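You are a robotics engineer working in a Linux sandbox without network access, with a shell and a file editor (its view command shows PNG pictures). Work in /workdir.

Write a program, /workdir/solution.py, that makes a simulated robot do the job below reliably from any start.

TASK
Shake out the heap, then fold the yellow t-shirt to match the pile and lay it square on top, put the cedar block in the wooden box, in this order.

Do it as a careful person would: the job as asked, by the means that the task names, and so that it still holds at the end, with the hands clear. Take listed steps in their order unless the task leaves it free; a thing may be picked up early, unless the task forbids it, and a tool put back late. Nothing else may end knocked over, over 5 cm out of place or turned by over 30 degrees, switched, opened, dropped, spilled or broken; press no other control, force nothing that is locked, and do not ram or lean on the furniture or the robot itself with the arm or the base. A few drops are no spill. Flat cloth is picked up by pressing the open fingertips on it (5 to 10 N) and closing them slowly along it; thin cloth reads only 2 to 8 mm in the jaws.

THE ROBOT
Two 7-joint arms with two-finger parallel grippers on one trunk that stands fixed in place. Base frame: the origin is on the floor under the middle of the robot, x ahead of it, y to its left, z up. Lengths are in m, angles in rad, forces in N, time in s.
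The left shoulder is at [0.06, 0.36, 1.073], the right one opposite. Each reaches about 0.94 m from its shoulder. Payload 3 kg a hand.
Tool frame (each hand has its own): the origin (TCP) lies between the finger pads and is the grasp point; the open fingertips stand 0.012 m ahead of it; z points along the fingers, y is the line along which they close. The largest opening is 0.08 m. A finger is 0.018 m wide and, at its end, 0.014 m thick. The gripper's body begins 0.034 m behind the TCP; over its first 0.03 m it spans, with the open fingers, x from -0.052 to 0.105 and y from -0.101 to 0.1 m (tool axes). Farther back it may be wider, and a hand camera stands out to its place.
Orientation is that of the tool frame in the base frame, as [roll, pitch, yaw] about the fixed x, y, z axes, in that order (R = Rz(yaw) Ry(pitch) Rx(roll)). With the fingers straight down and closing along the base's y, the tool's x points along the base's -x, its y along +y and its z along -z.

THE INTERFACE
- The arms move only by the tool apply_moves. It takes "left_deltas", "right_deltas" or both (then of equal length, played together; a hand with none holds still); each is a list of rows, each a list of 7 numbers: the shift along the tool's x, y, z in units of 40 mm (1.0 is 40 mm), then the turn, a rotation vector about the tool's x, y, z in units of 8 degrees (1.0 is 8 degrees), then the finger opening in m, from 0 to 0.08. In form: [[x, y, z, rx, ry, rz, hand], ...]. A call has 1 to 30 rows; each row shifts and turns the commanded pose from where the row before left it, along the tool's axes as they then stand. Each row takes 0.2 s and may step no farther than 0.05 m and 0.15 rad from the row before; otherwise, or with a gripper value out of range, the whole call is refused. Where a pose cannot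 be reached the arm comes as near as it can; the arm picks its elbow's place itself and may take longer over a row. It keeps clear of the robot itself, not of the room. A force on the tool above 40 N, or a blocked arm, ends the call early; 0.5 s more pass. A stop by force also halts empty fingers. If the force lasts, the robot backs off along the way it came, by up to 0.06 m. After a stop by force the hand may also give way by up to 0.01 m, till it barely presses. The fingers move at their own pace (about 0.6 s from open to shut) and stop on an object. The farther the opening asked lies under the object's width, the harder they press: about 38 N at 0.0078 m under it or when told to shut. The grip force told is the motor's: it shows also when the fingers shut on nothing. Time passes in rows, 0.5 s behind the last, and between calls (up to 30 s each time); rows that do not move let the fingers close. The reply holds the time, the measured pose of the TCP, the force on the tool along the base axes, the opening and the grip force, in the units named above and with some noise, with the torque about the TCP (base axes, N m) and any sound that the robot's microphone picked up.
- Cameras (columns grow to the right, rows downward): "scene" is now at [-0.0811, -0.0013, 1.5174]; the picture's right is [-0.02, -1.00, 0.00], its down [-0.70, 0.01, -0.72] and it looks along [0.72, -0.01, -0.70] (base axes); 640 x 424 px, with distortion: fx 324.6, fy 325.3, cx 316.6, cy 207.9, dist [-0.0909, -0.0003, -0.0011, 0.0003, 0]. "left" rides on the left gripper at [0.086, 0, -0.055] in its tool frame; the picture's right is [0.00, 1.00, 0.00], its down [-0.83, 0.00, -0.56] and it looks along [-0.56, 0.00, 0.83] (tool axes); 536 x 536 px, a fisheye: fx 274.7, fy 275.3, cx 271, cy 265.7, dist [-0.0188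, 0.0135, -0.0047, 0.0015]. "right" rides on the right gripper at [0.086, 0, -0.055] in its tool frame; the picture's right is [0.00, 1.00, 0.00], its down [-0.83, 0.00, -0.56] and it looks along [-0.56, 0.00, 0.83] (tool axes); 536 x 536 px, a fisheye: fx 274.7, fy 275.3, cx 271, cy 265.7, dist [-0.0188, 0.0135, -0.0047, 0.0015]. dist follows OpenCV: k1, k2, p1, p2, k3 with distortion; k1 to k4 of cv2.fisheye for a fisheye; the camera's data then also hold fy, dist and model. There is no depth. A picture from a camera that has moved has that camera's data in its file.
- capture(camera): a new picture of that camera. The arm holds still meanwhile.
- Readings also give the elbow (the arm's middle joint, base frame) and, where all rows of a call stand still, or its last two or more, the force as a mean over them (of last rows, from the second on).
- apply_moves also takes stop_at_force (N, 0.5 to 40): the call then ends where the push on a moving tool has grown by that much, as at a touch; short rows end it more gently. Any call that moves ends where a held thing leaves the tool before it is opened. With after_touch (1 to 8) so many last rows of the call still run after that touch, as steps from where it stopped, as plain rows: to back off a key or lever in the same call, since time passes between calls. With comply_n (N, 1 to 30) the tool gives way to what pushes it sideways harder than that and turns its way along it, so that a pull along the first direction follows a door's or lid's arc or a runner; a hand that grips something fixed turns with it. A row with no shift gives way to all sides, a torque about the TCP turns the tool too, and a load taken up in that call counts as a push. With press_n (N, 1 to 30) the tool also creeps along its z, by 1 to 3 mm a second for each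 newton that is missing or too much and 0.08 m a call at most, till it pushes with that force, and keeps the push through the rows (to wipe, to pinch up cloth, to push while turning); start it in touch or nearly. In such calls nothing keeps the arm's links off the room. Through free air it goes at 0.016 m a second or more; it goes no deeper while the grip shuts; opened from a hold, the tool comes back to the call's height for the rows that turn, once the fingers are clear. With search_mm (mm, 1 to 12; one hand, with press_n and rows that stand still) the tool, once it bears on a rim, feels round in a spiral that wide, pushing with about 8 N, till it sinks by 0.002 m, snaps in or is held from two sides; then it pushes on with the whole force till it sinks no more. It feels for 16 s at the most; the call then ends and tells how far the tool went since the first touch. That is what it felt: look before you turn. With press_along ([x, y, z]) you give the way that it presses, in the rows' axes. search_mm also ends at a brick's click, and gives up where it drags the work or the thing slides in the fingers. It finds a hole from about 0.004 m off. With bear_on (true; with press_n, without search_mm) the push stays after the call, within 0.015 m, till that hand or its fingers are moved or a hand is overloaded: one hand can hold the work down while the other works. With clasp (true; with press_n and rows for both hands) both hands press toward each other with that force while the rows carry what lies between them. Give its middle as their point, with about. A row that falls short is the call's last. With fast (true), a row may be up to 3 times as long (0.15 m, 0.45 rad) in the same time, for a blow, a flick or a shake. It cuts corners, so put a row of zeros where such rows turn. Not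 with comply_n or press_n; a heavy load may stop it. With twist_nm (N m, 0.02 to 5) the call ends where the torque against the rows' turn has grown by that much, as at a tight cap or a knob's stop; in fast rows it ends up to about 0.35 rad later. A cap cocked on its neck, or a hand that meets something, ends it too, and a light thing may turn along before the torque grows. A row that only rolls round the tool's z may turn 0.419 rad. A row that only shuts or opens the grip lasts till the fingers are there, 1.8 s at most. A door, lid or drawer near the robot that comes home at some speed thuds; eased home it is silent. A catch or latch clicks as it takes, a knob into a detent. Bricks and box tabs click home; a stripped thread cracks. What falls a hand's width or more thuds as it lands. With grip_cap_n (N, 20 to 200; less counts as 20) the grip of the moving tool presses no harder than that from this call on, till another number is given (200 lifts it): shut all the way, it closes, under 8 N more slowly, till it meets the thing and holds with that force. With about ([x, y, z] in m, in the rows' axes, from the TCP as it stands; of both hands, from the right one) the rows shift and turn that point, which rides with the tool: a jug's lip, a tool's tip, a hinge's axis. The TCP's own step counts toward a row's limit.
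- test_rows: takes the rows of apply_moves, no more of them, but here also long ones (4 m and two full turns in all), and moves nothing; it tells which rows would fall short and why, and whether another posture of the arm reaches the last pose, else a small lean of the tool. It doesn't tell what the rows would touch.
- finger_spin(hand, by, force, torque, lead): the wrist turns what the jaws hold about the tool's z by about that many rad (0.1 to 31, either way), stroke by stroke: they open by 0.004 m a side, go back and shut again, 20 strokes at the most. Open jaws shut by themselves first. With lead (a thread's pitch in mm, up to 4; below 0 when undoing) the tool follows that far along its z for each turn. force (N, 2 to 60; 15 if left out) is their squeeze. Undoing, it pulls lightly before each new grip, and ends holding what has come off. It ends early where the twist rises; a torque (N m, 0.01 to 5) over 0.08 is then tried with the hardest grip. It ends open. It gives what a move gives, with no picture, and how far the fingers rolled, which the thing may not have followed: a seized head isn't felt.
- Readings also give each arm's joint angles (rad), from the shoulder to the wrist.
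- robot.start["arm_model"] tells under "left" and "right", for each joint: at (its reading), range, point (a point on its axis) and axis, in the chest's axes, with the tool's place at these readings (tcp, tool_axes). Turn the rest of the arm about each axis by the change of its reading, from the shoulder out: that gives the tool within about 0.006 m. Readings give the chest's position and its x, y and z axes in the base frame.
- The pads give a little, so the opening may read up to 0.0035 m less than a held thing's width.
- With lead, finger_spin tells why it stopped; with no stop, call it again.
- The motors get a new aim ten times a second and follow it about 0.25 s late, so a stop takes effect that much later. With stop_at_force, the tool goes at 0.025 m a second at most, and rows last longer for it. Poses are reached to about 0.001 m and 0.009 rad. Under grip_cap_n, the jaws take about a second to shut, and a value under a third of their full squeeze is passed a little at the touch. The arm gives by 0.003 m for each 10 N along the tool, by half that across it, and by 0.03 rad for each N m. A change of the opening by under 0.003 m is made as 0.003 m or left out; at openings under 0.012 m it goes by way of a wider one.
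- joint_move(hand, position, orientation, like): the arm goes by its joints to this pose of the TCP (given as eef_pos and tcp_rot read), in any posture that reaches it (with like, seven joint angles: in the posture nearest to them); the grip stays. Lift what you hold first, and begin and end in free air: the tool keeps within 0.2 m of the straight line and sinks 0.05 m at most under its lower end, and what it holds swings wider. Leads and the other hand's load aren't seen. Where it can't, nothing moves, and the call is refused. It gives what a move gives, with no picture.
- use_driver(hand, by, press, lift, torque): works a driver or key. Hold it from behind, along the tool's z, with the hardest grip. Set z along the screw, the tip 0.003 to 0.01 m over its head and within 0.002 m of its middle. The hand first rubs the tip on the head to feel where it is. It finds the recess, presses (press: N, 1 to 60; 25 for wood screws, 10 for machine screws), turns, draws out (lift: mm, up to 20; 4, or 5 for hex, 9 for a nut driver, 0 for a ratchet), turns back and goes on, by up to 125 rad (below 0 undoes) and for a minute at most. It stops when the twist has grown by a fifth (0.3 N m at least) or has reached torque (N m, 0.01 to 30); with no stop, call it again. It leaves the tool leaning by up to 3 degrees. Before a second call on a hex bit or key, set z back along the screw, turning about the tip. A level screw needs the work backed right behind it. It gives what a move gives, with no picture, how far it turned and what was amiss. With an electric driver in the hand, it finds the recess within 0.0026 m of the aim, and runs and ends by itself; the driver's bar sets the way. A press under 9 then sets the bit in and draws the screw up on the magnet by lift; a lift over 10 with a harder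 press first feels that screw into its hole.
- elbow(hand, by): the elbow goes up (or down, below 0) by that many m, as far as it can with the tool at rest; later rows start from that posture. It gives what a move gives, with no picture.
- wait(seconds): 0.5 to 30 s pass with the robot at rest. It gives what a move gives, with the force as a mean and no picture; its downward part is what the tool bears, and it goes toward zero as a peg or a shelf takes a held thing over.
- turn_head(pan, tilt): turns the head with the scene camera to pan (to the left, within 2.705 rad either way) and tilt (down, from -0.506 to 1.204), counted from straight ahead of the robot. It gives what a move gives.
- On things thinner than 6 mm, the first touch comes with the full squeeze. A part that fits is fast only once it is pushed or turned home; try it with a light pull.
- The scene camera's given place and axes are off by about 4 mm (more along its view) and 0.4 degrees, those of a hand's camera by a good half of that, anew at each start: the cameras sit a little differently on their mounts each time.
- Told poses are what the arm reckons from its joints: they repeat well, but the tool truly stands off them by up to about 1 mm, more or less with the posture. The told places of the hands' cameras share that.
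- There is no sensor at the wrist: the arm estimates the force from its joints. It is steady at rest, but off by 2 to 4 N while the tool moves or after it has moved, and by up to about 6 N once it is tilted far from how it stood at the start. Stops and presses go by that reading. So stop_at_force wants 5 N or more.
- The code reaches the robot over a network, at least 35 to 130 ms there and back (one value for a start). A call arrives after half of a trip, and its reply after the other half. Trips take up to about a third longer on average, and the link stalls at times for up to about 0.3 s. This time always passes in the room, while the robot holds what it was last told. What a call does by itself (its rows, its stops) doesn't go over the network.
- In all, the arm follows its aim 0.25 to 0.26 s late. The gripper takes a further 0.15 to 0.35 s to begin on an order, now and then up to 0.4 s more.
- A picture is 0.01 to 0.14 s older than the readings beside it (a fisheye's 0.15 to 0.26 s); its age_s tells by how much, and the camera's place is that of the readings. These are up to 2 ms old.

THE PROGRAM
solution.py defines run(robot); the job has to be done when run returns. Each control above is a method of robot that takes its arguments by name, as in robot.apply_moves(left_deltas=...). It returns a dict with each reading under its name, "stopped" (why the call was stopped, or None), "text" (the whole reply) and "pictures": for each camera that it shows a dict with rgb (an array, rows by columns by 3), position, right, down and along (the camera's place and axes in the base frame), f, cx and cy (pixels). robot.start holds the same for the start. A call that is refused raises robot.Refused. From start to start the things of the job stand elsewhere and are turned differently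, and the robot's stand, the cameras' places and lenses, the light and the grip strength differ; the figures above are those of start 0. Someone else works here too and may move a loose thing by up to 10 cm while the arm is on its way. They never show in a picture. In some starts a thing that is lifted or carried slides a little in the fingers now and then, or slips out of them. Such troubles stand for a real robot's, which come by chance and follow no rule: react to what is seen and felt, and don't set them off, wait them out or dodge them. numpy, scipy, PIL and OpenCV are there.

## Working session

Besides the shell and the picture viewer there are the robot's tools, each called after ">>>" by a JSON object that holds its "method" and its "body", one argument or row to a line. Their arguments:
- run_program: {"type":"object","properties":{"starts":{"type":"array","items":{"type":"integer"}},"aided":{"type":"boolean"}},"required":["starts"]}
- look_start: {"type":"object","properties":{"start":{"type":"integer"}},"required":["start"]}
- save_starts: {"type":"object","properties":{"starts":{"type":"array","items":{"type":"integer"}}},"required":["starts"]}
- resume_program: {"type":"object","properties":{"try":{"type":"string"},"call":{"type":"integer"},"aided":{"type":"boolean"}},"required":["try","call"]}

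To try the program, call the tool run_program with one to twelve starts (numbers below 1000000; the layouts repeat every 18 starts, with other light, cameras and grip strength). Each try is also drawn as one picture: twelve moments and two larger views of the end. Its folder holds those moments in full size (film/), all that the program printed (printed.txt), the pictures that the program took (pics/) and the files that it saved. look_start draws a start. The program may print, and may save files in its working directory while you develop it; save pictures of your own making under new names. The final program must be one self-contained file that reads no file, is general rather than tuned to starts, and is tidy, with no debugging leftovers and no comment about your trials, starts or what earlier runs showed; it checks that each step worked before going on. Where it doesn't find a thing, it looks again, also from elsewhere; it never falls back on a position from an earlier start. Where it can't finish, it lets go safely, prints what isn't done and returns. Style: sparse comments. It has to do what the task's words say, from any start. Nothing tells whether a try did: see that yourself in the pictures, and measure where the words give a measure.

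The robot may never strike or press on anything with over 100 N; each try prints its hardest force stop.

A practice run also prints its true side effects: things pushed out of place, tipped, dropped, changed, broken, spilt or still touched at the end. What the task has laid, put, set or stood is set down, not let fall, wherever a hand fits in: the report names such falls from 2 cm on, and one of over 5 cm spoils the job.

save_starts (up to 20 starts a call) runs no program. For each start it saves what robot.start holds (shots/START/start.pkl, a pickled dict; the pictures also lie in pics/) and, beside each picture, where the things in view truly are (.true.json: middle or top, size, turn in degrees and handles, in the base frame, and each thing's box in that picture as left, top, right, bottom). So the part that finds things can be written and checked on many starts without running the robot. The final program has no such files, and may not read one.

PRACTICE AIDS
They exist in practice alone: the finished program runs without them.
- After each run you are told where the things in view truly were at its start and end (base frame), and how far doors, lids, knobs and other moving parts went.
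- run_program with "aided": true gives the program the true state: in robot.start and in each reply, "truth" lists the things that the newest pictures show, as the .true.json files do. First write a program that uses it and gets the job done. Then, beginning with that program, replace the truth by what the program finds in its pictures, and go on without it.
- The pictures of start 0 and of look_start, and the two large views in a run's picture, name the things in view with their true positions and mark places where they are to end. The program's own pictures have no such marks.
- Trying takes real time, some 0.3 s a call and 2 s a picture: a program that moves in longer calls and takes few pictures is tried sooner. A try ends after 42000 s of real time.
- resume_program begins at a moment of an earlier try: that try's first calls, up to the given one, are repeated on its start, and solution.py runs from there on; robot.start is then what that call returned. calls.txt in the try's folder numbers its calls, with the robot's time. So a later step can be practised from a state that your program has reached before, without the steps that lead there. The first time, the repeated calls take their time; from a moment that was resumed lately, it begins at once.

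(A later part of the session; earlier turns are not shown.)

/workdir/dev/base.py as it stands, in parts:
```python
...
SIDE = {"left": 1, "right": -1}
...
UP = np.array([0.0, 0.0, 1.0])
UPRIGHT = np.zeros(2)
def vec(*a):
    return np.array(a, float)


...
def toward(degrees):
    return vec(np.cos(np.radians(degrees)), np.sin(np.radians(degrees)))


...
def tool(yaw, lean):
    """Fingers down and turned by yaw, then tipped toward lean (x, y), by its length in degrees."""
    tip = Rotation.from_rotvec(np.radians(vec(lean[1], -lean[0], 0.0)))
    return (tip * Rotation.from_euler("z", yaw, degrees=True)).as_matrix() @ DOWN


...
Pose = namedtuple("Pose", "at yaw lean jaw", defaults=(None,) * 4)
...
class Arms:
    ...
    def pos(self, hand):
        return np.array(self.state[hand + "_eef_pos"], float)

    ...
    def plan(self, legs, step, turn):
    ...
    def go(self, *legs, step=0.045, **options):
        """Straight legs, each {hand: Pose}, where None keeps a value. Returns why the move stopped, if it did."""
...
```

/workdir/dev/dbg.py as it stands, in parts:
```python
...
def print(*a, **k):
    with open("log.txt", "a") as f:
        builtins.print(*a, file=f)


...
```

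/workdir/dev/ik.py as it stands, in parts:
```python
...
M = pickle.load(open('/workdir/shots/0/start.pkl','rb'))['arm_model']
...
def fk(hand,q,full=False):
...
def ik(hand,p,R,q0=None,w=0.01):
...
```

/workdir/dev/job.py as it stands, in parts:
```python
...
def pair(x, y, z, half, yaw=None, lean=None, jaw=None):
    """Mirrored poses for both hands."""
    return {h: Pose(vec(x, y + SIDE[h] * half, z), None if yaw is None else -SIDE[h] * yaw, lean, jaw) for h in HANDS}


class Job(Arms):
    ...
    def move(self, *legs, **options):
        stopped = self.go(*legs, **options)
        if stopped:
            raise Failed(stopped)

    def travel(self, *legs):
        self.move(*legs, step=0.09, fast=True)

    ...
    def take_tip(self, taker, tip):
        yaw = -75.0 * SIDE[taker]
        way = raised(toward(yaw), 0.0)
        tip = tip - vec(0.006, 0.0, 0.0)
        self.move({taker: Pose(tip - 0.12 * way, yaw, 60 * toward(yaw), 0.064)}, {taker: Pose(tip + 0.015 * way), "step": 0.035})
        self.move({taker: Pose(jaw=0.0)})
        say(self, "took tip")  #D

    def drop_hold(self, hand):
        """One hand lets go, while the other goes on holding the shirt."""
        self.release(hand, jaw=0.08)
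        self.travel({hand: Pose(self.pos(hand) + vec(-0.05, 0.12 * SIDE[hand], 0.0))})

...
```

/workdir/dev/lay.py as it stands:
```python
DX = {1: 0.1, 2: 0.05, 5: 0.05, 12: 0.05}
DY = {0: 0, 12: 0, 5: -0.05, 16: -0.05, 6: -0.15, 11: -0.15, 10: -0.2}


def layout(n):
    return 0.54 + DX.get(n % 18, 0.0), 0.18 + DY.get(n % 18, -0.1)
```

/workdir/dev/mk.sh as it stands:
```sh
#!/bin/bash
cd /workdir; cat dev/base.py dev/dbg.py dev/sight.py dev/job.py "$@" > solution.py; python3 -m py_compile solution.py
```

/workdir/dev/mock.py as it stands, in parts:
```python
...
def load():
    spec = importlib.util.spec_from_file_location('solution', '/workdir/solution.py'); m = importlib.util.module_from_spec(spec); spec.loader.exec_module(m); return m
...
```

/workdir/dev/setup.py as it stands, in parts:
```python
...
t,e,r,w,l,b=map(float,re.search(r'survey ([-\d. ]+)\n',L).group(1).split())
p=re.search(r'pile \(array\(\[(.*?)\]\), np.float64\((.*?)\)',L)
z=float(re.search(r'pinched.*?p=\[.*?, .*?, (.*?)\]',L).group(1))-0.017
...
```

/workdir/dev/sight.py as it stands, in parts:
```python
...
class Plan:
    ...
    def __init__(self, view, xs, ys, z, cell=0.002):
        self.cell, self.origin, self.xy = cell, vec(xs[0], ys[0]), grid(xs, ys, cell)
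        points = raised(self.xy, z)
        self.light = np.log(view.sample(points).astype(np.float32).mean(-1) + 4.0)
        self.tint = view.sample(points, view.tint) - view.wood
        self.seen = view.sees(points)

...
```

```bash
cd /workdir; sed -n 290,560p dev/job.py
```

```text
            raise Failed("the hem lies too near the basket")
        axes = frame(heading(hem) - 90)
        self.pinch({h: Pose(corners[h] + vec(0.014, -0.019 * SIDE[h]) @ axes, -90.0 * SIDE[h], UPRIGHT, 0.045) for h in HANDS}, self.table)

    def fold_in_half(self):
        """Lays the shirt out flat on its front, collar away, then lays the hem on the shoulders."""
        y, z = self.lane, self.table
        half = np.linalg.norm(self.pos("left") - self.pos("right")) / 2 + 0.003
        line = self.pile.middle[0] - np.tan(np.radians(self.pile.angle)) * (y - self.pile.middle[1])
        x = np.clip(line - 0.105, self.edge + 0.04, max(self.edge + 0.04, 0.66))
        far = min(x + 0.37, 0.93)
        self.move(pair(self.edge + 0.08, y, z + 0.27, half), pair(self.edge + 0.1, y, z + 0.48, half), step=0.07, fast=True)
        self.check_holds(*HANDS)
        cloth = curtain(self.look("scene"), vec(self.edge + 0.1, y, z + 0.48))
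        print("hh %.3f %.3f %.3f %.4f" % cloth)  #D
        self.move(pair(far - 0.02, y, z + 0.47, half), step=0.07, fast=True)
        self.move(pair(far, y, z + 0.45, half), pair(far - 0.43, y, z + 0.035, half), pair(x - 0.185, y, z + 0.035, half))
        self.check_holds(*HANDS)
        self.look("scene")  #D
        self.move(pair(x - 0.145, y, z + 0.09, half), pair(x - 0.045, y, z + 0.165, half), pair(x + 0.025, y, z + 0.155, half),
                  pair(x + 0.148, y, z + 0.03, half), step=0.04)
        self.check_holds(*HANDS)
        self.release(*HANDS, jaw=0.035)
        self.move({h: Pose(self.pos(h) + vec(0.012, 0.0, 0.015)) for h in HANDS},
                  {h: Pose(self.pos(h) + vec(0.02, 0.0, 0.06)) for h in HANDS}, step=0.025)
        if cloth.front < 0.0005:
            raise Backward("the shirt lies on its back")

    def body(self):
        """The shirt folded in half: its outline, the x of its near edge and the y of its left side."""
        points = self.outline(self.overlook())
        near, far = np.percentile(points[:, 0], [0.5, 99.5])
        right, left = np.percentile(points[points[:, 0] < near + 0.035, 1], [1, 99])
        print("body near %.3f len %.3f width %.3f left %.3f out %.3f %.3f" % (near, far - near, left - right, left, points[:, 1].min() - left, points[:, 1].max() - left))  #D
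        if not (0.19 < far - near < 0.255 and 0.19 < left - right < 0.36):
            raise Failed("the shirt did not fold cleanly")
        return points, near, right, left

    def fold_side(self, x, side, middle):
        """Turns the right side over like a page, led by its sleeve."""
        wall = self.box.point(self.box.local(vec(x, side))[0], self.box.size[1] / 2)[1]
        start = max(side - 0.022, wall + 0.05)
        self.travel({"left": self.parked("left"), "right": Pose(vec(x, start, self.table + 0.2), 0.0)})
        self.pinch({"right": Pose(vec(x, start), 0.0, UPRIGHT, 0.04)}, self.table + 0.002, 8)
        end = 2 * middle - start - 0.156
        radius = (end - start) / 2
        arc = ((0.055, 0.35, 3), (0.22, 0.7, 11), (0.46, 0.8, 20), (0.74, 0.62, 30), (1.0, 0.25, 33))
        self.move(*[{"right": Pose(vec(x, start + k * (end - start), self.table + 0.02 + z * radius), lean=lean * toward(-90))}
                    for k, z, lean in arc], step=0.035)
        self.check_holds("right")
        self.release("right")
        self.move({"right": Pose(self.pos("right") + vec(0.0, 0.02, 0.035))})

    def pinch_fold(self):
        """Folds the right side in and pinches the middle of that fold. Returns its distance from the near edge."""
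        points, near, right, left = self.body()
        for _ in range(2):
            if left - right > 0.28:
                self.fold_side(near + 0.09, right, left - 0.161)
                points, near, right, left = self.body()
        if left - right > 0.28:
            raise Failed("the side did not fold")
        if not self.find_pile(self.look("right")):
            raise Failed("the pile is not in view")
        x = near + 0.108
        fold = np.percentile(points[abs(points[:, 0] - x) < 0.03, 1], 1)
        print("fold %.3f" % (left - 0.161 - fold))  #D
        self.travel({"left": self.parked("left"), "right": Pose(vec(x, fold - 0.03, self.table + 0.2))})
        self.pinch({"right": Pose(vec(x, fold + 0.012), 0.0, 14 * toward(90), 0.048)}, self.table + 0.006, 9)
        return x - near

    def turn_onto_pile(self, along):
        """Draws the shirt across the pile by its folded side and turns it back over its trailing side."""
        pile, top, start = self.pile, self.table + self.rise, self.pos("right")
        ahead = along - pile.size[0] / 2 + 0.005

        def over(left, height, lean):
            return {"right": Pose(raised(pile.point(ahead, left), top + height), pile.angle, lean * pile.axes[1])}

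        self.move({"right": Pose(start + 0.05 * UP)}, over(pile.local(start[:2])[1] - 0.06, 0.07, 14), over(0.0, 0.1, 14), over(-0.2, 0.12, 14))
        self.check_holds("right")
        self.move(over(-0.163, 0.148, 8), over(-0.108, 0.16, 0), over(-0.033, 0.14, -10), over(0.027, 0.095, -22), over(0.072, 0.035, -38), step=0.035)
        self.check_holds("right")
        self.release("right", jaw=0.035)
        self.move({"right": Pose(self.pos("right") + raised(0.04 * pile.axes[1], 0.04))})

    def on_pile(self):
        """The shirt's rectangle, and how far its near, right, far and left edges stand out from those of the pile."""
        self.stand_clear({"right": self.above(self.pile.middle + vec(-0.02, 0.0), 0.36)})
        patch = find_patch(self.look("right"), shirt, *around(self.pile.middle, 0.35), self.table + self.rise + 0.012, (0.01, 0.2))
        if not patch:
            raise Failed("the shirt is not on the pile")
        low, high = np.percentile(self.pile.local(patch.points), [1.5, 98.5], axis=0) / 0.97
        edges = np.concatenate([-low, high]) - np.tile(self.pile.size, 2) / 2 - vec(0.0, 0.003, 0.008, 0.003)
        print("placed", edges, patch.size, patch.angle - self.pile.angle, "out %.3f" % loose_end(patch))  #D
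        return patch, edges

    def press_on(self, point, yaw):
        """Sets the two open fingertips lightly on the shirt on the pile."""
        top = self.table + self.rise
        self.travel({"right": Pose(raised(point, top + 0.08), yaw, UPRIGHT, 0.08)})
        self.move({"right": Pose(raised(point, top + 0.04))}, step=0.02)
        self.touch("right", top + 0.012)
        say(self, "pressed")  #D

    def pat_flat(self, patch):
        self.press_on(patch.middle, patch.angle + 180.0)
        top = self.table + self.rise
        level = np.clip(self.pos("right")[2] + 0.001, top + 0.018, top + 0.027)
        legs = [{"right": Pose(raised(patch.middle, level + 0.043))}]
        for ahead in np.linspace(-0.085, 0.085, 5):
            for left in (-0.028, 0.028):
                high, low = ({"right": Pose(raised(patch.point(ahead, left), level + z))} for z in (0.043, 0.0))
                legs += [high, {**low, "step": 0.025}, low, high]
        self.move(*legs, step=0.06, fast=True)

    def square_up(self):
        """Slides the shirt under two fingertips until it lies square on the pile, and pats it flat."""
        patch, edges = self.on_pile()
        for _ in range(2):
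            shift, turn = (edges[:2] - edges[2:]) / 2, self.pile.angle - patch.angle
            if abs(shift).max() < 0.009 and abs(turn) < 6:
                break
            self.press_on(patch.middle, patch.angle)
            self.move({"right": Pose(self.pos("right") + raised(1.5 * shift @ self.pile.axes, 0.0), self.pile.angle)}, step=0.01)
            self.move({"right": Pose(self.pos("right") + 0.05 * UP)}, step=0.025)
            patch, edges = self.on_pile()
        self.pat_flat(patch)
        patch, edges = self.on_pile()
        self.stand_clear({"left": Pose(vec(self.edge - 0.02, self.pile.middle[1] + 0.26, self.table + 0.13), -60.0, 25 * toward(-60), 0.08), "right": self.parked("right")._replace(at=vec(0.6, self.pile.middle[1] - 0.15, 1.1))})  #D
        self.look("left")  #D
        self.stand_clear({"left": self.parked("left")})  #D
        if abs(edges).max() > 0.025 or abs(edges[:2] + edges[2:]).max() > 0.03:
            raise Failed("the shirt does not match the pile")
        if loose_end(patch) > 0.017:
            raise Failed("a loose end sticks out")

    def lay_down(self):
        """Lays whatever cloth is held on the free part of the table and opens the fingers."""
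        held = [h for h in HANDS if self.holds(h)]
        free = [h for h in HANDS if h not in held]
        if free:
            self.go({**{h: Pose(jaw=0.06) for h in free}, "rows": 3})
            self.go({h: Pose(self.pos(h) + 0.06 * UP) for h in free}, {h: self.parked(h) for h in free})
        if held:
            half = 0.135 * (len(held) == 2)
            yaw = None if len(held) == 1 else 90.0
            legs = [pair(self.edge + x, self.lane, self.table + z, half, yaw, UPRIGHT) for x, z in ((0.1, 0.5), (0.26, 0.36), (0.07, 0.035))]
            self.go({h: Pose(self.pos(h) + 0.06 * UP) for h in held}, *[{h: leg[h] for h in held} for leg in legs])
            self.go({**{h: Pose(jaw=0.05) for h in held}, "rows": 3})

    def fold_shirt(self):
        """Begins again from the shirt as it lies whenever a step fails."""
        divide, backward = -0.08, False
        for attempt in range(4):
            try:
                hand, yaw = self.persist(lambda: self.pick_up(divide))
                if backward:
                    backward = False
                    hand, yaw = self.change_hands(hand)
                self.lay_hem(*self.open_out(hand, yaw))
                self.persist(self.pinch_hem)
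                self.fold_in_half()
                self.turn_onto_pile(self.persist(self.pinch_fold))
                return self.square_up()
            except (Failed, self.robot.Refused) as error:
                print("Folding:", error)
                backward, divide = isinstance(error, Backward), self.lane
                self.lay_down()
        raise Failed("the yellow t-shirt is not folded on the pile")

    # The block

    def block_in(self, view, xs, ys):
        block = find_patch(view, cedar, (max(xs[0], self.edge + 0.005), xs[1]), ys, self.table + 0.02, (0.001, 0.005), 1.4)
        print("block", block and (block.middle, block.angle, block.size))  #D
        return block

    def find_block(self):
        """Finds the block and looks at it from straight above. Returns it with the yaw that closes on its ends."""
        for ahead, aside in ((0.08, -0.15), (0.0, -0.25), (0.16, -0.05), (0.05, 0.2)):
            self.stand_clear({"right": self.above(vec(self.edge + ahead, self.box.middle[1] + aside), 0.36)})
            block = self.block_in(self.look("right"), (self.edge, self.edge + 0.5), (self.box.middle[1] - 0.55, self.box.middle[1] + 0.45))
            for _ in range(3):
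                if not block:
                    break
                yaw = block.angle - 90.0 * (block.size[0] > block.size[1]) * (1 if block.angle > 20 else -1)
                if self.in_box(block) or np.linalg.norm(self.pos("right")[:2] - 0.07 * toward(yaw) - block.middle) < 0.02:
                    return block, yaw
                self.stand_clear({"right": self.above(block.middle + 0.07 * toward(yaw), 0.15)._replace(yaw=yaw)})
                block = self.block_in(self.look("right"), *around(block.middle, 0.17))
        raise Failed("the cedar block was not found")

    def in_box(self, block):
        return (abs(self.box.local(block.middle)) < self.box.size / 2 - 0.008).all()

    def grip_block(self, point, yaw, lean, width):
        """Comes down round the block, a little aside if a finger lands on it."""
        self.move({"right": Pose(raised(point, self.table + 0.075), yaw, lean, 0.08)}, step=0.07, fast=True)
        for aside in (0.0, 0.005, -0.005):
            self.move({"right": Pose(raised(point + aside * toward(yaw + 90), self.table + 0.042))}, step=0.02)
            if not self.touch("right", self.table + 0.019) or self.pos("right")[2] < self.table + 0.024:
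                self.move({"right": Pose(jaw=0.0)})
                say(self, "block grip")  #D
                if abs(self.width("right") - width) < 0.01:
                    return
                self.release("right", jaw=0.08)
                break
            say(self, "finger on block")  #D
            self.move({"right": Pose(self.pos("right") + 0.012 * UP)})
        raise Failed("the block was missed")

    def set_block_down(self, point, yaw, lean, lift):
        held, height = self.width("right"), self.pos("right")[2] + lift
        self.move({"right": Pose(raised(self.pos("right")[:2], height))}, {"right": Pose(raised(point, height), yaw, lean)},
                  {"right": Pose(raised(point, self.table + 0.036)), "step": 0.02}, step=0.035)
        if self.width("right") < held - 0.01:
            raise Failed("the block slipped out")

    def let_block_go(self):
        if self.aim["right"].jaw == 0.0 and self.width("right") > 0.015:
            self.touch("right", self.table + 0.012)
            say(self, "block down")  #D
        self.go({"right": Pose(jaw=0.08), "rows": 3})
        self.go({"right": Pose(self.pos("right") + 0.08 * UP)}, step=0.03)

    def move_block(self, block, yaw):
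        """Takes the block to the strip beside the pile, held by its ends, so that the hand stays off the shirts.

        One that lies too near the box for that is first set farther off."""
        box = self.box
        fingers = block.middle + np.array([(x, y) for x in (-0.012, 0.012) for y in (-0.068, 0.068)]) @ frame(yaw)
        if (abs(box.local(fingers)) < box.size / 2 + 0.006).all(1).any():
            across = min((yaw - 90, yaw + 90), key=lambda option: toward(option) @ (block.middle - box.middle))
            self.grip_block(block.middle, across, UPRIGHT, block.size.min() - 0.003)
            self.set_block_down(box.point(-0.05, -box.size[1] / 2 - 0.095), 90.0, UPRIGHT, 0.016)
        else:
            self.grip_block(block.middle, yaw, 10 * toward(yaw), block.size.max())
            self.set_block_down(box.point(-0.02, -box.size[1] / 2 + 0.028), box.angle + 90, 10 * box.axes[1], 0.05)

    def stow_block(self):
        for _ in range(7):
            block, yaw = self.find_block()
            if self.in_box(block):
                return
            try:
                self.move_block(block, yaw)
            except (Failed, self.robot.Refused) as error:
                print("Moving the block:", error)
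            self.let_block_go()
        raise Failed("the cedar block is not in the box")


def run(robot):
    job = Job(robot)
    steps = {"finding the things": job.survey, "folding the yellow t-shirt onto the pile": job.fold_shirt,
             "putting the cedar block in the box": job.stow_block}
    for done, step in enumerate(steps.values()):
        try:
            step()
        except (Failed, robot.Refused) as error:
            print("Stopped: %s. Not done: %s." % (error, "; ".join(list(steps)[done:])))
            break
    job.go({h: Pose(raised(job.pos(h)[:2], max(job.pos(h)[2], 1.05)), jaw=0.08) for h in HANDS})
    say(job, "end")  #D
```

```bash
cd /workdir; for d in runs/021_start*; do echo $d $(grep -h "^survey" $d/log.txt) $(grep -h "^cuff" $d/log.txt | head -3 | sed 's/np.float32//g; s/np.float64//g; s/array//g'); done; python3 - <<'E'
import json,glob
f=sorted(glob.glob('/workdir/shots/0/pics/*scene*.true.json'))
for x in f[:1]:
    t=json.load(open(x))
    for k in (t['things'] if isinstance(t,dict) else t): print({a:b for a,b in k.items() if a in('name','centre','size','top','middle')})
E
```

```text
runs/021_start36 survey 0.731 0.538 0.051 -0.074 0.163 0.43 cuff ((0.81002486), ([0.62 , 0.195]), (56.0)) cuff ((0.9097973), ([0.616, 0.193]), (48.0))
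runs/021_start37 survey 0.732 0.639 0.047 -0.172 0.071 0.355 cuff ((0.84926647), ([0.719, 0.097]), (52.0)) cuff ((0.9303974), ([0.715, 0.095]), (48.0))
runs/021_start38 survey 0.733 0.593 0.047 -0.175 0.06 0.325 cuff ((0.9728553), ([0.829, 0.258]), (-132.0)) cuff ((0.9338437), ([0.819, 0.27 ]), (-132.0))
runs/021_start39 survey 0.725 0.538 0.047 -0.161 0.083 0.368 cuff ((0.88666224), ([0.618, 0.095]), (52.0)) cuff ((0.82141316), ([0.62 , 0.089]), (52.0))
runs/021_start40 survey 0.731 0.537 0.043 -0.17 0.069 0.345 cuff ((0.97465545), ([0.775, 0.257]), (-132.0)) cuff ((0.95833427), ([0.767, 0.267]), (-132.0))
runs/021_start41 survey 0.735 0.59 0.047 -0.12 0.119 0.395 cuff ((0.9687779), ([0.824, 0.305]), (-132.0)) cuff ((0.9642737), ([0.818, 0.317]), (-132.0))
runs/021_start43 survey 0.728 0.537 0.045 -0.163 0.07 0.329 cuff ((0.9636711), ([0.775, 0.26 ]), (-132.0)) cuff ((0.9189104), ([0.769, 0.27 ]), (-132.0)) cuff ((0.9529425), ([0.869, 0.318]), (-124.0))
runs/021_start45 survey 0.735 0.54 0.045 -0.171 0.063 0.326 cuff ((0.88723737), ([0.616, 0.093]), (52.0)) cuff ((0.93158686), ([0.614, 0.091]), (48.0))
runs/021_start47 survey 0.728 0.537 0.047 -0.226 0.01 0.279 cuff ((0.96840185), ([0.775, 0.208]), (-132.0)) cuff ((0.8819555), ([0.769, 0.222]), (-132.0))
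runs/021_start49 survey 0.724 0.539 0.049 -0.17 0.063 0.321 cuff ((0.88565105), ([0.613, 0.095]), (52.0)) cuff ((0.8338695), ([0.613, 0.095]), (48.0))
runs/021_start51 survey 0.734 0.537 0.043 -0.177 0.064 0.341 cuff ((0.8613996), ([0.615, 0.094]), (52.0)) cuff ((0.9491911), ([0.613, 0.092]), (48.0))
runs/021_start52 survey 0.73 0.543 0.045 -0.123 0.113 0.382 cuff ((0.8157691), ([0.619, 0.145]), (56.0)) cuff ((0.8930478), ([0.615, 0.141]), (48.0))
{'name': 'yellow t-shirt', 'centre': [0.699, 0.277, 0.762]}
{'name': 'cedar block', 'centre': [0.63, -0.443, 0.74], 'size': [0.07, 0.032, 0.02]}
{'name': 'wooden box', 'top': [0.72, -0.215, 0.735], 'size': [0.264, 0.264]}
{'name': 'folded green t-shirt', 'centre': [0.716, -0.181, 0.766], 'size': [0.189, 0.229, 0.021]}
{'name': 'wooden box', 'centre': [0.72, -0.215, 0.75], 'size': [0.28, 0.28, 0.04]}
{'name': 'folded blue t-shirt', 'centre': [0.726, -0.192, 0.745], 'size': [0.189, 0.229, 0.021]}
{'name': 'pink basket', 'centre': [0.763, 0.581, 0.772], 'size': [0.31, 0.25, 0.085]}
```

```bash
cd /workdir; grep -l "out of reach" runs/024_*/log.txt; for n in $(grep -l "out of reach" runs/024_*/log.txt); do echo == $n; grep -v "^  #" $n | grep -B4 -A3 "out of reach" | cut -c1-220; done | head -120
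```

```text
runs/024_start56/log.txt
runs/024_start57/log.txt
runs/024_start58/log.txt
runs/024_start62/log.txt
runs/024_start63/log.txt
== runs/024_start56/log.txt
hang yaw 75 print 0.0011
hang yaw 120 print 0.0036
tip [ 0.679 -0.027  0.802] span 0.441
took tip real=7232 t=295.9 l p=[0.679, -0.042, 0.803] w=0.0102 F=[-1.5, -0.9, -1.8] e=1.22 r p=[0.657, -0.051, 1.242] w=0.0035 F=[0.3, 0.2, -1.2] e=1.27 stop= None
Folding: out of reach
cuff (np.float32(0.9280944), array([0.83 , 0.234]), np.float64(-160.0))
cuff (np.float32(0.9869355), array([0.832, 0.242]), np.float64(-160.0))
touched real=7909 t=322.9 l p=[0.809, 0.232, 0.751] w=0.0499 F=[0.7, -0.9, 1.4] e=1.10 r p=[0.574, -0.27, 1.07] w=0.0800 F=[0.9, 0.5, -0.9] e=1.31 stop= stopped in row 2 (left hand): the force on the tool changed by as m
--
tip [0.657 0.111 0.864] span 0.469
took tip real=10980 t=425.4 l p=[0.674, 0.08, 1.332] w=0.0026 F=[-1.0, -0.1, -1.8] e=1.33 r p=[0.655, 0.126, 0.865] w=0.0032 F=[-0.3, 1.2, -1.5] e=1.07 stop= None
curtain 0.290 0.212 0.036 0.0000
hang yaw 75 print 0.0000
Folding: out of reach
Stopped: the yellow t-shirt is not folded on the pile. Not done: folding the yellow t-shirt onto the pile; putting the cedar block in the box.
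end real=12086 t=467.6 l p=[0.574, 0.39, 1.072] w=0.0797 F=[-0.2, -0.3, 0.7] e=1.39 r p=[0.679, -0.039, 1.261] w=0.0800 F=[0.5, 0.2, -0.8] e=1.28 stop= None
== runs/024_start57/log.txt
tip [0.567 0.094 0.922] span 0.412
took tip real=5595 t=238.4 l p=[0.62, 0.103, 1.331] w=0.0024 F=[0.5, -1.7, -1.0] e=1.30 r p=[0.564, 0.108, 0.922] w=0.0046 F=[0.4, 0.9, 0.8] e=1.20 stop= None
curtain 0.262 0.200 -0.006 0.0000
hang yaw 75 print 0.0000
Folding: out of reach
cuff (np.float32(0.7788328), array([ 0.75 , -0.033]), np.float64(152.0))
cuff (np.float32(0.8360176), array([ 0.76 , -0.015]), np.float64(160.0))
touched real=6489 t=284.9 l p=[0.521, 0.414, 1.07] w=0.0801 F=[2.0, -1.2, -0.2] e=1.37 r p=[0.736, -0.007, 0.75] w=0.0499 F=[-0.7, -0.3, 0.9] e=1.12 stop= stopped in row 2 (right hand): the force on the tool changed by a
--
tip [ 0.618 -0.038  0.799] span 0.447
took tip real=11702 t=483.6 l p=[0.617, -0.053, 0.799] w=0.0024 F=[-0.9, -0.8, 0.8] e=1.23 r p=[0.604, -0.009, 1.245] w=0.0024 F=[-0.7, 1.0, 0.0] e=1.29 stop= None
curtain 0.222 0.324 -0.040 0.0005
hang yaw 120 print 0.0000
Folding: out of reach
Stopped: the yellow t-shirt is not folded on the pile. Not done: folding the yellow t-shirt onto the pile; putting the cedar block in the box.
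end real=12577 t=523.6 l p=[0.52, 0.413, 1.072] w=0.0801 F=[1.6, 0.2, 1.3] e=1.35 r p=[0.621, -0.02, 1.266] w=0.0794 F=[-0.5, 0.0, 0.7] e=1.30 stop= None
== runs/024_start58/log.txt
tip [0.617 0.042 0.867] span 0.465
took tip real=5538 t=217.1 l p=[0.62, 0.088, 1.329] w=0.0019 F=[-1.7, 1.3, 0.2] e=1.31 r p=[0.616, 0.057, 0.868] w=0.0026 F=[0.3, 0.4, 0.8] e=1.08 stop= None
curtain 0.298 0.132 0.040 0.0000
hang yaw 75 print 0.0000
Folding: out of reach
cuff (np.float32(0.74422073), array([ 0.756, -0.037]), np.float64(-152.0))
cuff (np.float32(0.75493777), array([ 0.748, -0.031]), np.float64(-144.0))
touched real=6564 t=261.6 l p=[0.518, 0.401, 1.07] w=0.0797 F=[-1.4, 0.0, 0.4] e=1.35 r p=[0.726, -0.046, 0.748] w=0.0500 F=[1.0, 1.5, 2.7] e=1.03 stop= stopped in row 2 (right hand): the force on the tool changed by as 
pinched real=6852 t=267.8 l p=[0.518, 0.401, 1.07] w=0.0797 F=[-1.0, 0.0, 0.2] e=1.35 r p=[0.726, -0.046, 0.748] w=0.0066 F=[-1.5, -0.5, 7.2] e=1.03 stop= None
Folding: out of reach
cuff (np.float32(0.7982772), array([0.784, 0.013]), np.float64(-160.0))
cuff (np.float32(0.76035154), array([0.762, 0.015]), np.float64(-164.0))
touched real=7657 t=308.2 l p=[0.52, 0.398, 1.07] w=0.0797 F=[-0.4, 0.8, 0.0] e=1.34 r p=[0.738, 0.008, 0.752] w=0.0496 F=[0.1, 0.9, 3.2] e=1.11 stop= stopped in row 2 (right hand): the force on the tool changed by as mu
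== runs/024_start62/log.txt
hang yaw -81 print 0.0000
hang yaw 84 print 0.0000
tip [0.562 0.087 0.923] span 0.413
took tip real=7761 t=310.1 l p=[0.618, 0.085, 1.332] w=0.0046 F=[-0.4, -0.1, -1.6] e=1.34 r p=[0.56, 0.102, 0.924] w=0.0230 F=[1.2, 1.1, -0.5] e=1.23 stop= None
Folding: out of reach
cuff (np.float32(0.7744311), array([0.676, 0.086]), np.float64(160.0))
cuff (np.float32(0.7710228), array([0.678, 0.088]), np.float64(164.0))
touched real=8428 t=343.4 l p=[0.653, 0.095, 0.749] w=0.0500 F=[-0.5, -1.0, 2.7] e=1.22 r p=[0.535, -0.077, 1.003] w=0.0797 F=[0.2, 1.0, -0.6] e=1.34 stop= stopped in row 2 (left hand): the force on the tool changed by a
pinched real=8601 t=346.5 l p=[0.653, 0.096, 0.749] w=0.0122 F=[-1.3, 0.9, 7.2] e=1.22 r p=[0.535, -0.077, 1.004] w=0.0797 F=[0.3, 0.9, -0.7] e=1.34 stop= None
Folding: out of reach
Stopped: the yellow t-shirt is not folded on the pile. Not done: folding the yellow t-shirt onto the pile; putting the cedar block in the box.
end real=9956 t=376.8 l p=[0.608, 0.062, 0.922] w=0.0799 F=[-0.4, -0.3, -1.2] e=1.33 r p=[0.53, -0.084, 1.011] w=0.0797 F=[1.8, 0.4, -0.2] e=1.31 stop= None
== runs/024_start63/log.txt
tip [0.654 0.06  0.867] span 0.465
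took tip real=5396 t=235.0 l p=[0.619, 0.087, 1.33] w=0.0024 F=[0.7, 0.0, 0.4] e=1.32 r p=[0.652, 0.074, 0.866] w=0.0105 F=[2.2, -2.0, 0.6] e=1.17 stop= None
curtain 0.290 0.188 -0.016 0.0000
hang yaw 75 print 0.0000
Folding: out of reach
cuff (np.float32(0.8108792), array([ 0.611, -0.087]), np.float64(84.0))
cuff (np.float32(0.816099), array([0.587, 0.071]), np.float64(-72.0))
cuff (np.float32(0.8167187), array([0.709, 0.035]), np.float64(-156.0))
```

```bash
cd /workdir; ls runs/024_start57 | grep -v "^v_" | head; grep -n "" runs/024_start57/calls.txt | sed -n 1,3p | cut -c1-400; awk '{print}' runs/024_start57/calls.txt | awk -F'[ ,]' '{print}' | grep -n "24[0-9]\.\|25[0-9]\.\|26[0-9]\." | cut -c1-260 | head -30; python3 - <<'E'
import pickle
s=pickle.load(open('/workdir/shots/0/start.pkl','rb'))
for h in ('left','right'):
    m=s['arm_model'][h]
    print(h,[ (j['range']) for j in (m['joints'] if isinstance(m,dict) and 'joints' in m else m)])
print([k for k in s if 'joint' in k])
E
```

```text
calls.txt
film
film.png
log.txt
pics
printed.txt
solution.py
1:1 1.2 s turn_head
2:2 2.4 s apply_moves
3:3 2.5 s capture
140:140 242.7 s apply_moves
141:141 245.5 s apply_moves
142:142 245.6 s capture
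143:143 246.8 s apply_moves
144:144 248.1 s apply_moves
145:145 249.7 s apply_moves
146:146 250.7 s apply_moves
147:147 251.9 s apply_moves
148:148 253.0 s wait
149:149 253.1 s capture
150:150 253.2 s capture
151:151 254.2 s apply_moves
152:152 255.1 s apply_moves
153:153 255.9 s apply_moves
154:154 256.7 s apply_moves
155:155 257.5 s apply_moves
156:156 258.3 s apply_moves
157:157 259.1 s apply_moves
158:158 259.9 s apply_moves
159:159 261.2 s apply_moves
160:160 264.8 s apply_moves
161:161 265.8 s apply_moves
162:162 266.6 s apply_moves
163:163 267.6 s apply_moves
164:164 268.4 s apply_moves
165:165 269.2 s apply_movesTraceback (most recent call last):
  File "<stdin>", line 5, in <module>
TypeError: string indices must be integers, not 'str'
```

```bash
cd /workdir; cat dev/ik.py | head -80; cat dev/mock4.py | head -120
```

```text
import pickle, numpy as np
from scipy.spatial.transform import Rotation
from scipy.optimize import least_squares
M = pickle.load(open('/workdir/shots/0/start.pkl','rb'))['arm_model']
CH = np.array([0,0,1.073])
def fk(hand,q,full=False):
    m=M[hand]; R=np.eye(3); t=np.zeros(3); pts=[]
    for i in range(7):
        a=np.array(m['axis'][i]); p=np.array(m['point'][i])
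        pts.append(R@p+t+CH)
        Ri=Rotation.from_rotvec(a/np.linalg.norm(a)*(q[i]-m['at'][i])).as_matrix()
        t=R@(p-Ri@p)+t; R=R@Ri
    P=R@np.array(m['tcp'])+t+CH; A=R@np.array(m['tool_axes']).T
    return (P,A,np.array(pts)) if full else (P,A)
def ik(hand,p,R,q0=None,w=0.01):
    m=M[hand]; q0=np.array(m['at'] if q0 is None else q0); rg=np.array(m['range'])
    def f(q,w):
        P,A=fk(hand,q)
        return np.r_[(P-p),0.3*Rotation.from_matrix(A@R.T).as_rotvec(),w*(q-q0)]
    r=least_squares(f,np.clip(q0,rg[:,0]+.03,rg[:,1]-.03),bounds=(rg[:,0]+.02,rg[:,1]-.02),args=(w,))
    r=least_squares(f,r.x,bounds=(rg[:,0]+.02,rg[:,1]-.02),args=(1e-4,))
    e=f(r.x,0)
    return r.x,np.linalg.norm(e[:3]),np.linalg.norm(e[3:6])/0.3
"""Kinematic + clearance check of the whole job with faked perception. usage: mock4.py start..."""
import sys; sys.path.insert(0,'/workdir/dev')
from mock import *
import cv2, ast, inspect
from lay import layout
S=load(); vec=S.vec
def pic(f):
    d=json.load(open(f[:-4]+'.json')); d['rgb']=cv2.imread(f)[:,:,::-1].copy(); return d
def rect(x0,x1,y0,y1): return S.grid((x0,x1),(y0,y1),0.002).reshape(-1,2)
body=np.array([(x,y,-0.034) for x in (-.052,-.025,0,.025,.052,.08,.105) for y in np.linspace(-.1,.1,9) if x<.06 or abs(y)<.06]+[(x,y,0.012) for x in (-.009,.009) for y in (-.03,.03)])
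for n in map(int,sys.argv[1:]):
    d=f'/tmp/mock/000_start{n}'; os.makedirs(d,exist_ok=True); os.chdir(d); open('log.txt','w').close()
    e,yc=layout(n); r=Robot(n,lambda r:[]); D=f'/workdir/runs/014_start{n}/'
    T=[ast.literal_eval(l) for l in open(D+'log.txt') if l.startswith("{'yellow")][0]
    r.capture=lambda camera:dict(pictures={camera:pic(D+f'v_0over_{camera}.png')},stopped=None,time_s=r.t)
    J=S.Job(r); print('start',n); J.survey(); view=J.view; placed=[0]
    P=S.Plan(view,(e,e+.6),(0,.9),0.815); bk=P.xy[P.mask(S.pink)]; P2=S.Plan(view,(e,e+.6),(0,.9),0.73); bk0=P2.xy[P2.mask(S.pink)]
    bk=bk0[::7]-vec(0,.02)
    from scipy.spatial import cKDTree
    tree=cKDTree(bk); old=r.apply_moves
    def apply(**k):
        hits={}
        for h in H:
            p,R=r.p[h].copy(),r.R[h].copy()
            for row in k.get(h+'_deltas') or []:
                row=np.array(row); p=p+R@row[:3]*.04; R=R@Rot.from_rotvec(np.radians(row[3:6]*8)).as_matrix()
                q=p+body@R.T
                for name,inside,top in (('basket',tree.query(q[:,:2])[0]<0.006,0.815),('pile',(abs(J.pile.local(q[:,:2]))<J.pile.size/2).all(1),0.777+.025*placed[0]*(inspect.stack()[3].function not in ("pat_flat","press_on"))),
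                        ('rim',abs(abs(J.box.local(q[:,:2])).max(1)-.136)<.012,.77),('table',q[:,0]>e,.728)):
                    if inside.any() and q[inside,2].min()<top+.002*(name!='table'): hits[h,name]=round(min(hits.get((h,name),9),q[inside,2].min()-top),3)
        if hits and inspect.stack()[3].function!='touch' or any(k[1]!='table' for k in hits): print('  HIT',[f.function for f in inspect.stack()[3:6]],hits)
        if 'stop_at_force' in k or 'press_n' in k:
            out=old(**k)
            for h in H:
                if r.p[h][2]<.745: r.p[h][2]=.746
            return r.reply()
        return old(**k)
    r.apply_moves=apply
    L=J.lane; flap=[]
    S.hanging_body=lambda views,top,floor: top+vec(-0.0,-0.05,-0.46)+np.random.rand(500,3)*vec(.03,.03,.1)
    S.curtain=lambda v,top,a=0:S.Curtain(0.29,0.3,0.045,0.003 if n%2 or inspect.stack()[1].function!='hang' else 0)
    def outline(view,height=0.006):
        f=inspect.stack()[1].function
        if f=='pinch_hem': return rect(e+.055,e+.25,L-.157,L+.157)
        if not flap: flap.append(1); J.x0=r.last-.168; return np.vstack([rect(J.x0,J.x0+.22,L-.165,L+.165),rect(J.x0+.06,J.x0+.15,L-.204,L+.204)])
        return rect(J.x0,J.x0+.22,L-.07,L+.204)
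    J.outline=outline
    fc=J.cuff_in(view); J.cuff_in=lambda v:fc
    hy=J.pick_up(-.08)
    if os.environ.get('SWAP'): hy=J.change_hands(hy[0])
    J.lay_hem(*J.open_out(*hy)); J.pinch_hem(); J.fold_in_half(); r.last=r.p['left'][0]
    J.find_pile=lambda v:J.pile
    J.turn_onto_pile(J.pinch_fold()); placed[0]=1
    ed=[vec(0,0,0,0),vec(0,0,0,0),vec(.012,-.012,-.012,.012)]; J.on_pile=lambda:(J.stand_clear({"right": J.above(J.pile.middle + vec(-0.02, 0.0), 0.36)}),J.pile,ed.pop())[1:]; t=J.touch; J.touch=lambda h,z:0; J.square_up(); J.touch=t
    b=T['cedar block']; blk=[vec(*b['centre'][:2]),b['yaw']]
    J.block_in=lambda *a:S.Patch(blk[0]+rect(-.035,.035,-.016,.016)@S.frame(blk[1]))
    w=J.width; J.width=lambda h:(0.07 if J.aim[h].lean.any() else 0.031)
    sb=J.set_block_down
    def sd(point,yaw,lean,hh): sb(point,yaw,lean,hh); blk[:]=[point,90.0 if hh<.03 else yaw+90]; print('  block moved',hh)
    J.set_block_down=sd
    J.stow_block()
    print('  time',round(r.t),'calls',r.n, open('log.txt').read().split('survey ')[1].split('\n')[0])
```

```bash
cd /workdir; cat > /tmp/k.py <<'E'
import sys; sys.path.insert(0,'/workdir/dev')
from ik import *
import pickle
s=pickle.load(open('/workdir/shots/0/start.pkl','rb'))
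print([k for k in s])
print(np.array(M['right']['range']).T)
exec(open('/workdir/dev/base.py').read())
# right hand: air take, stretch, hang, turn
hand='right'; q=np.array(M[hand]['at'])
def path(poses,q):
    now=poses[0]
    for p in poses[1:]:
        for k in np.linspace(0,1,12)[1:]:
            at,yaw,lean=[a+(b-a)*k for a,b in zip(now,p)]
            q,e,r=ik(hand,at,tool(yaw,lean),q)
        P,A,pts=fk(hand,q,True)
        print(np.round(p[0],2),p[1],np.round(q,2),round(e,3),round(r,3),'elbow',np.round(pts[3],2))
        now=p
    return q
top=vec(.62,.05,1.33)
q=path([(vec(.49,-.27,1.09),0,UPRIGHT),(top+vec(-.07,-.23,-.27),75,60*toward(75)),(vec(.6,.1,.88),75,60*toward(75)),(vec(.59,-.13,1.19),90,UPRIGHT),(top,75,UPRIGHT),(top,130,UPRIGHT),(top,180,UPRIGHT),(top,235,UPRIGHT)],q)
E
python3 /tmp/k.py; ls runs/024_start57/pics | sed -n 60,75p; python3 -c "
import json,glob
for f in sorted(glob.glob('/workdir/runs/024_start57/pics/15*.json'))[:2]: print(f,json.load(open(f)).keys())"
```

```text
['stopped', 'text', 'time_s', 'left_eef_pos', 'left_tcp_rot', 'left_wrist_force', 'left_ft_torque', 'left_gripper_width', 'left_grip_force', 'left_joint angles', 'left_elbow', 'right_eef_pos', 'right_tcp_rot', 'right_wrist_force', 'right_ft_torque', 'right_gripper_width', 'right_grip_force', 'right_joint angles', 'right_elbow', 'chest position', 'chest axes', 'head pan, tilt', 'pictures', 'arm_model']
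[[-2.86234 -1.72788 -2.86234  0.10472 -2.86234 -0.57596 -3.64774]
 [ 2.86234  1.72788  2.86234  3.03687  2.86234  3.12414  2.07694]]
[ 0.55 -0.18  1.06] 75 [ 0.47 -0.15 -0.33  2.44  1.35  0.91 -2.12] 0.0 0.0 elbow [ 0.1  -0.37  1.4 ]
[0.6  0.1  0.88] 75 [ 0.73  0.61 -0.09  1.85  1.97  0.65 -2.38] 0.0 0.0 elbow [ 0.25 -0.2   1.28]
[ 0.59 -0.13  1.19] 90 [ 0.89  0.05 -0.5   1.7   0.03  1.39 -1.18] 0.0 0.0 elbow [ 0.15 -0.32  1.38]
[0.62 0.05 1.33] 75 [ 0.63  0.66  0.    0.47 -0.    1.95 -0.68] 0.029 0.07 elbow [ 0.27 -0.21  1.27]
[0.62 0.05 1.33] 130 [ 0.63  0.66  0.    0.47 -0.    1.95 -1.64] 0.029 0.07 elbow [ 0.27 -0.21  1.27]
[0.62 0.05 1.33] 180 [ 0.63  0.66  0.    0.47 -0.    1.95 -2.51] 0.029 0.07 elbow [ 0.27 -0.21  1.27]
[0.62 0.05 1.33] 235 [ 0.63  0.66  0.    0.47 -0.    1.95 -3.47] 0.029 0.07 elbow [ 0.27 -0.21  1.27]
121_right.png
124_scene.json
124_scene.png
125_right.json
125_right.png
131_scene.json
131_scene.png
137_scene.json
137_scene.png
138_right.json
138_right.png
141_scene.json
141_scene.png
142_right.json
142_right.png
148_scene.json
/workdir/runs/024_start57/pics/154_scene.json dict_keys(['position', 'right', 'down', 'along', 'f', 'cx', 'cy', 'fy', 'dist', 'model', 'age_s'])
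/workdir/runs/024_start57/pics/155_right.json dict_keys(['position', 'right', 'down', 'along', 'f', 'cx', 'cy', 'fy', 'dist', 'model', 'age_s'])
```

```bash
cd /workdir; cat > dev/k1.py <<'E'


def run(robot):
    j = Job(robot)
    j.edge, j.lane, j.table = 0.54, 0.08, 0.73
    def tell(tag, h="right"):
        builtins.print(tag, np.round(j.pos(h), 3), np.round(j.state[h + "_joint angles"], 2), np.round(j.state[h + "_elbow"], 2), j.state["text"][:0])
    def watch(s, top):
        return Pose(top + vec(-0.07, -0.27 * s, -0.27), 75.0 * s, 60 * toward(75.0 * s), 0.08)
    top = vec(0.62, 0.1, 1.33)
    j.travel({"left": Pose(top, -40.0, UPRIGHT), "right": watch(1, top)}); tell("watch")
    tip = vec(0.567, 0.094, 0.922)
    j.take_tip("right", tip); tell("tip")
    x, z, span = 0.59, 1.19, 0.41
    slant = pair(x, j.lane, z, 0.35 * span, 85.0, UPRIGHT)
    j.move({h: pose._replace(at=pose.at + 0.27 * span * SIDE[h] * UP) for h, pose in slant.items()}, pair(x, j.lane, z, 0.49 * span, 90.0)); tell("stretch")
    j.drop_hold("left")
    top = vec(0.62, 0.06, 1.33)
    path = j.plan([{"right": Pose(top, 75.0, UPRIGHT)}], 0.045, 7.5)
    rows, _ = j.rows(path, 0.0495, 0.148)
    builtins.print(robot.test_rows(right_deltas=rows["right"])["text"][:900])
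    builtins.print(j.go({"right": Pose(top, 75.0, UPRIGHT), "left": watch(-1, top)}, step=0.09, fast=True)); tell("top"); tell("left", "left")
    builtins.print(j.state["text"][:900])
    builtins.print(j.go({"right": Pose(top, 235.0)})); tell("turned")
    builtins.print(j.state["text"][:600])
    top = vec(0.6, -0.04, 1.33)
    builtins.print(j.go({"right": Pose(top, 75.0, UPRIGHT), "left": watch(-1, top)})); tell("nearer")
    builtins.print(j.go({"right": Pose(top, 225.0)})); tell("nearer turned")
E
dev/mk.sh dev/k1.py
```

```text
(no output)
```

>>> {"method": "run_program", "body": {
  "starts": [57],
  "aided": true
}}

```text
start 57: the program ran to its end; ended at 27 s after 11 calls; force stops 0; side effects: none; picture: runs/025_start57/film.png
truly, at the start (base frame, m): yellow t-shirt middle [0.699, 0.177, 0.762], its own corners (two of the hem, then the upper outer ends) [[0.695, 0.256, 0.731], [0.704, 0.184, 0.731], [0.601, 0.128, 0.731], [0.776, 0.232, 0.731]], the middle of its top edge [0.677, 0.093, 0.735], 20% lying open; cedar block middle [0.59, -0.517, 0.74], turned -92.0 degrees; wooden box top [0.719, -0.307, 0.735], turned -84.0 degrees; folded green t-shirt middle [0.709, -0.274, 0.766], turned -82.0 degrees; folded blue t-shirt middle [0.722, -0.276, 0.745], turned -85.0 degrees; wooden box middle [0.719, -0.307, 0.75], turned -84.0 degrees
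truly, at the end (base frame, m): yellow t-shirt middle [0.699, 0.177, 0.762], its own corners (two of the hem, then the upper outer ends) [[0.695, 0.256, 0.731], [0.704, 0.184, 0.731], [0.601, 0.128, 0.731], [0.776, 0.232, 0.731]], the middle of its top edge [0.677, 0.093, 0.735], 20% lying open; cedar block middle [0.59, -0.517, 0.74], turned -92.0 degrees; wooden box top [0.719, -0.307, 0.735], turned -84.0 degrees
watch [ 0.55 -0.17  1.06] [ 0.55 -0.14 -0.38  2.43  1.36  0.88 -2.12] [ 0.1  -0.37  1.4 ] 
tip [0.565 0.108 0.923] [ 0.84  0.48 -0.15  1.96  1.99  0.61 -2.33] [ 0.22 -0.21  1.32] 
stretch [ 0.59  -0.122  1.19 ] [ 0.94  0.06 -0.53  1.7   0.03  1.39 -1.18] [ 0.15 -0.31  1.38] 
every row is in reach
None
top [0.62  0.059 1.331] [ 0.98  0.46 -0.56  0.9   0.27  1.54 -0.76] [ 0.21 -0.22  1.33] 
left [0.55 0.33 1.06] [ 0.1  -0.12 -0.35  2.39  1.13  1.2  -2.19] [0.1  0.38 1.4 ] 
time_s: 12.4
left_eef_pos: [0.5495, 0.3303, 1.0605]
left_tcp_rot: [3.141, 1.037, 1.832]
left_wrist_force: [-1.3, -3.1, 0.9]
left_ft_torque: [0.15, -0.02, -0.03]
left_gripper_width: 0.0801
left_grip_force: 0.1
left_joint angles: [0.105, -0.115, -0.347, 2.386, 1.126, 1.196, -2.187]
left_elbow: [0.1029, 0.3839, 1.3958]
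right_eef_pos: [0.6199, 0.059, 1.331]
right_tcp_rot: [-2.955, 0.232, -1.817]
right_wrist_force: [-0.5, 0.1, 0.3]
right_ft_torque: [0.06, -0.06, -0.11]
right_gripper_width: 0.0
right_grip_force: 23.5
right_joint angles: [0.983, 0.457, -0.559, 0.904, 0.274, 1.539, -0.763]
right_elbow: [0.209, -0.2161, 1.3259]
left joints allow a turn about the tool's z of: [1.396, -4.189]
right joints allow a turn about the tool's z of: [2.967, -2.967]
chest position: [-0.0001, -0.0004, 1.0731]
chest axes: [[1.0, 0.0001, 0.0], [-0.0001, 1.0, 0.0003], [0.0, -0.0003, 1.0]]
head pan, tilt: [-0.204
None
turned [0.62  0.06  1.329] [ 0.79  0.39 -0.22  0.97  0.1   1.47 -3.5 ] [ 0.21 -0.23  1.34] 
time_s: 17.4
left_eef_pos: [0.5491, 0.3308, 1.0594]
left_tcp_rot: [3.141, 1.039, 1.834]
left_wrist_force: [0.4, -2.9, -0.1]
left_ft_torque: [0.03, -0.01, 0.0]
left_gripper_width: 0.0801
left_grip_force: 0.1
left_joint angles: [0.103, -0.113, -0.347, 2.388, 1.127, 1.197, -2.189]
left_elbow: [0.1041, 0.3839, 1.3959]
right_eef_pos: [0.6205, 0.0604, 1.329]
right_tcp_rot: [3.038, -0.302, 0.982]
right_wrist_force: [0.1, -0.4, 0.2]
right_ft_torque: [0.38, 0.01, -0.04]
right_gripper_width: 0.0
right_grip_force: 23.9
right_joint angles: [0.791, 0.387, -0.222, 0.974, 0.098, 1.47, -3.505]
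right_elbow: [0
None
nearer [ 0.6  -0.04  1.33] [ 0.94  0.38 -0.62  0.95  0.24  1.81 -0.88] [ 0.21 -0.24  1.34] 
None
nearer turned [ 0.6   -0.04   1.329] [ 0.75  0.35 -0.32  0.95  0.11  1.8  -3.45] [ 0.21 -0.25  1.34]
```

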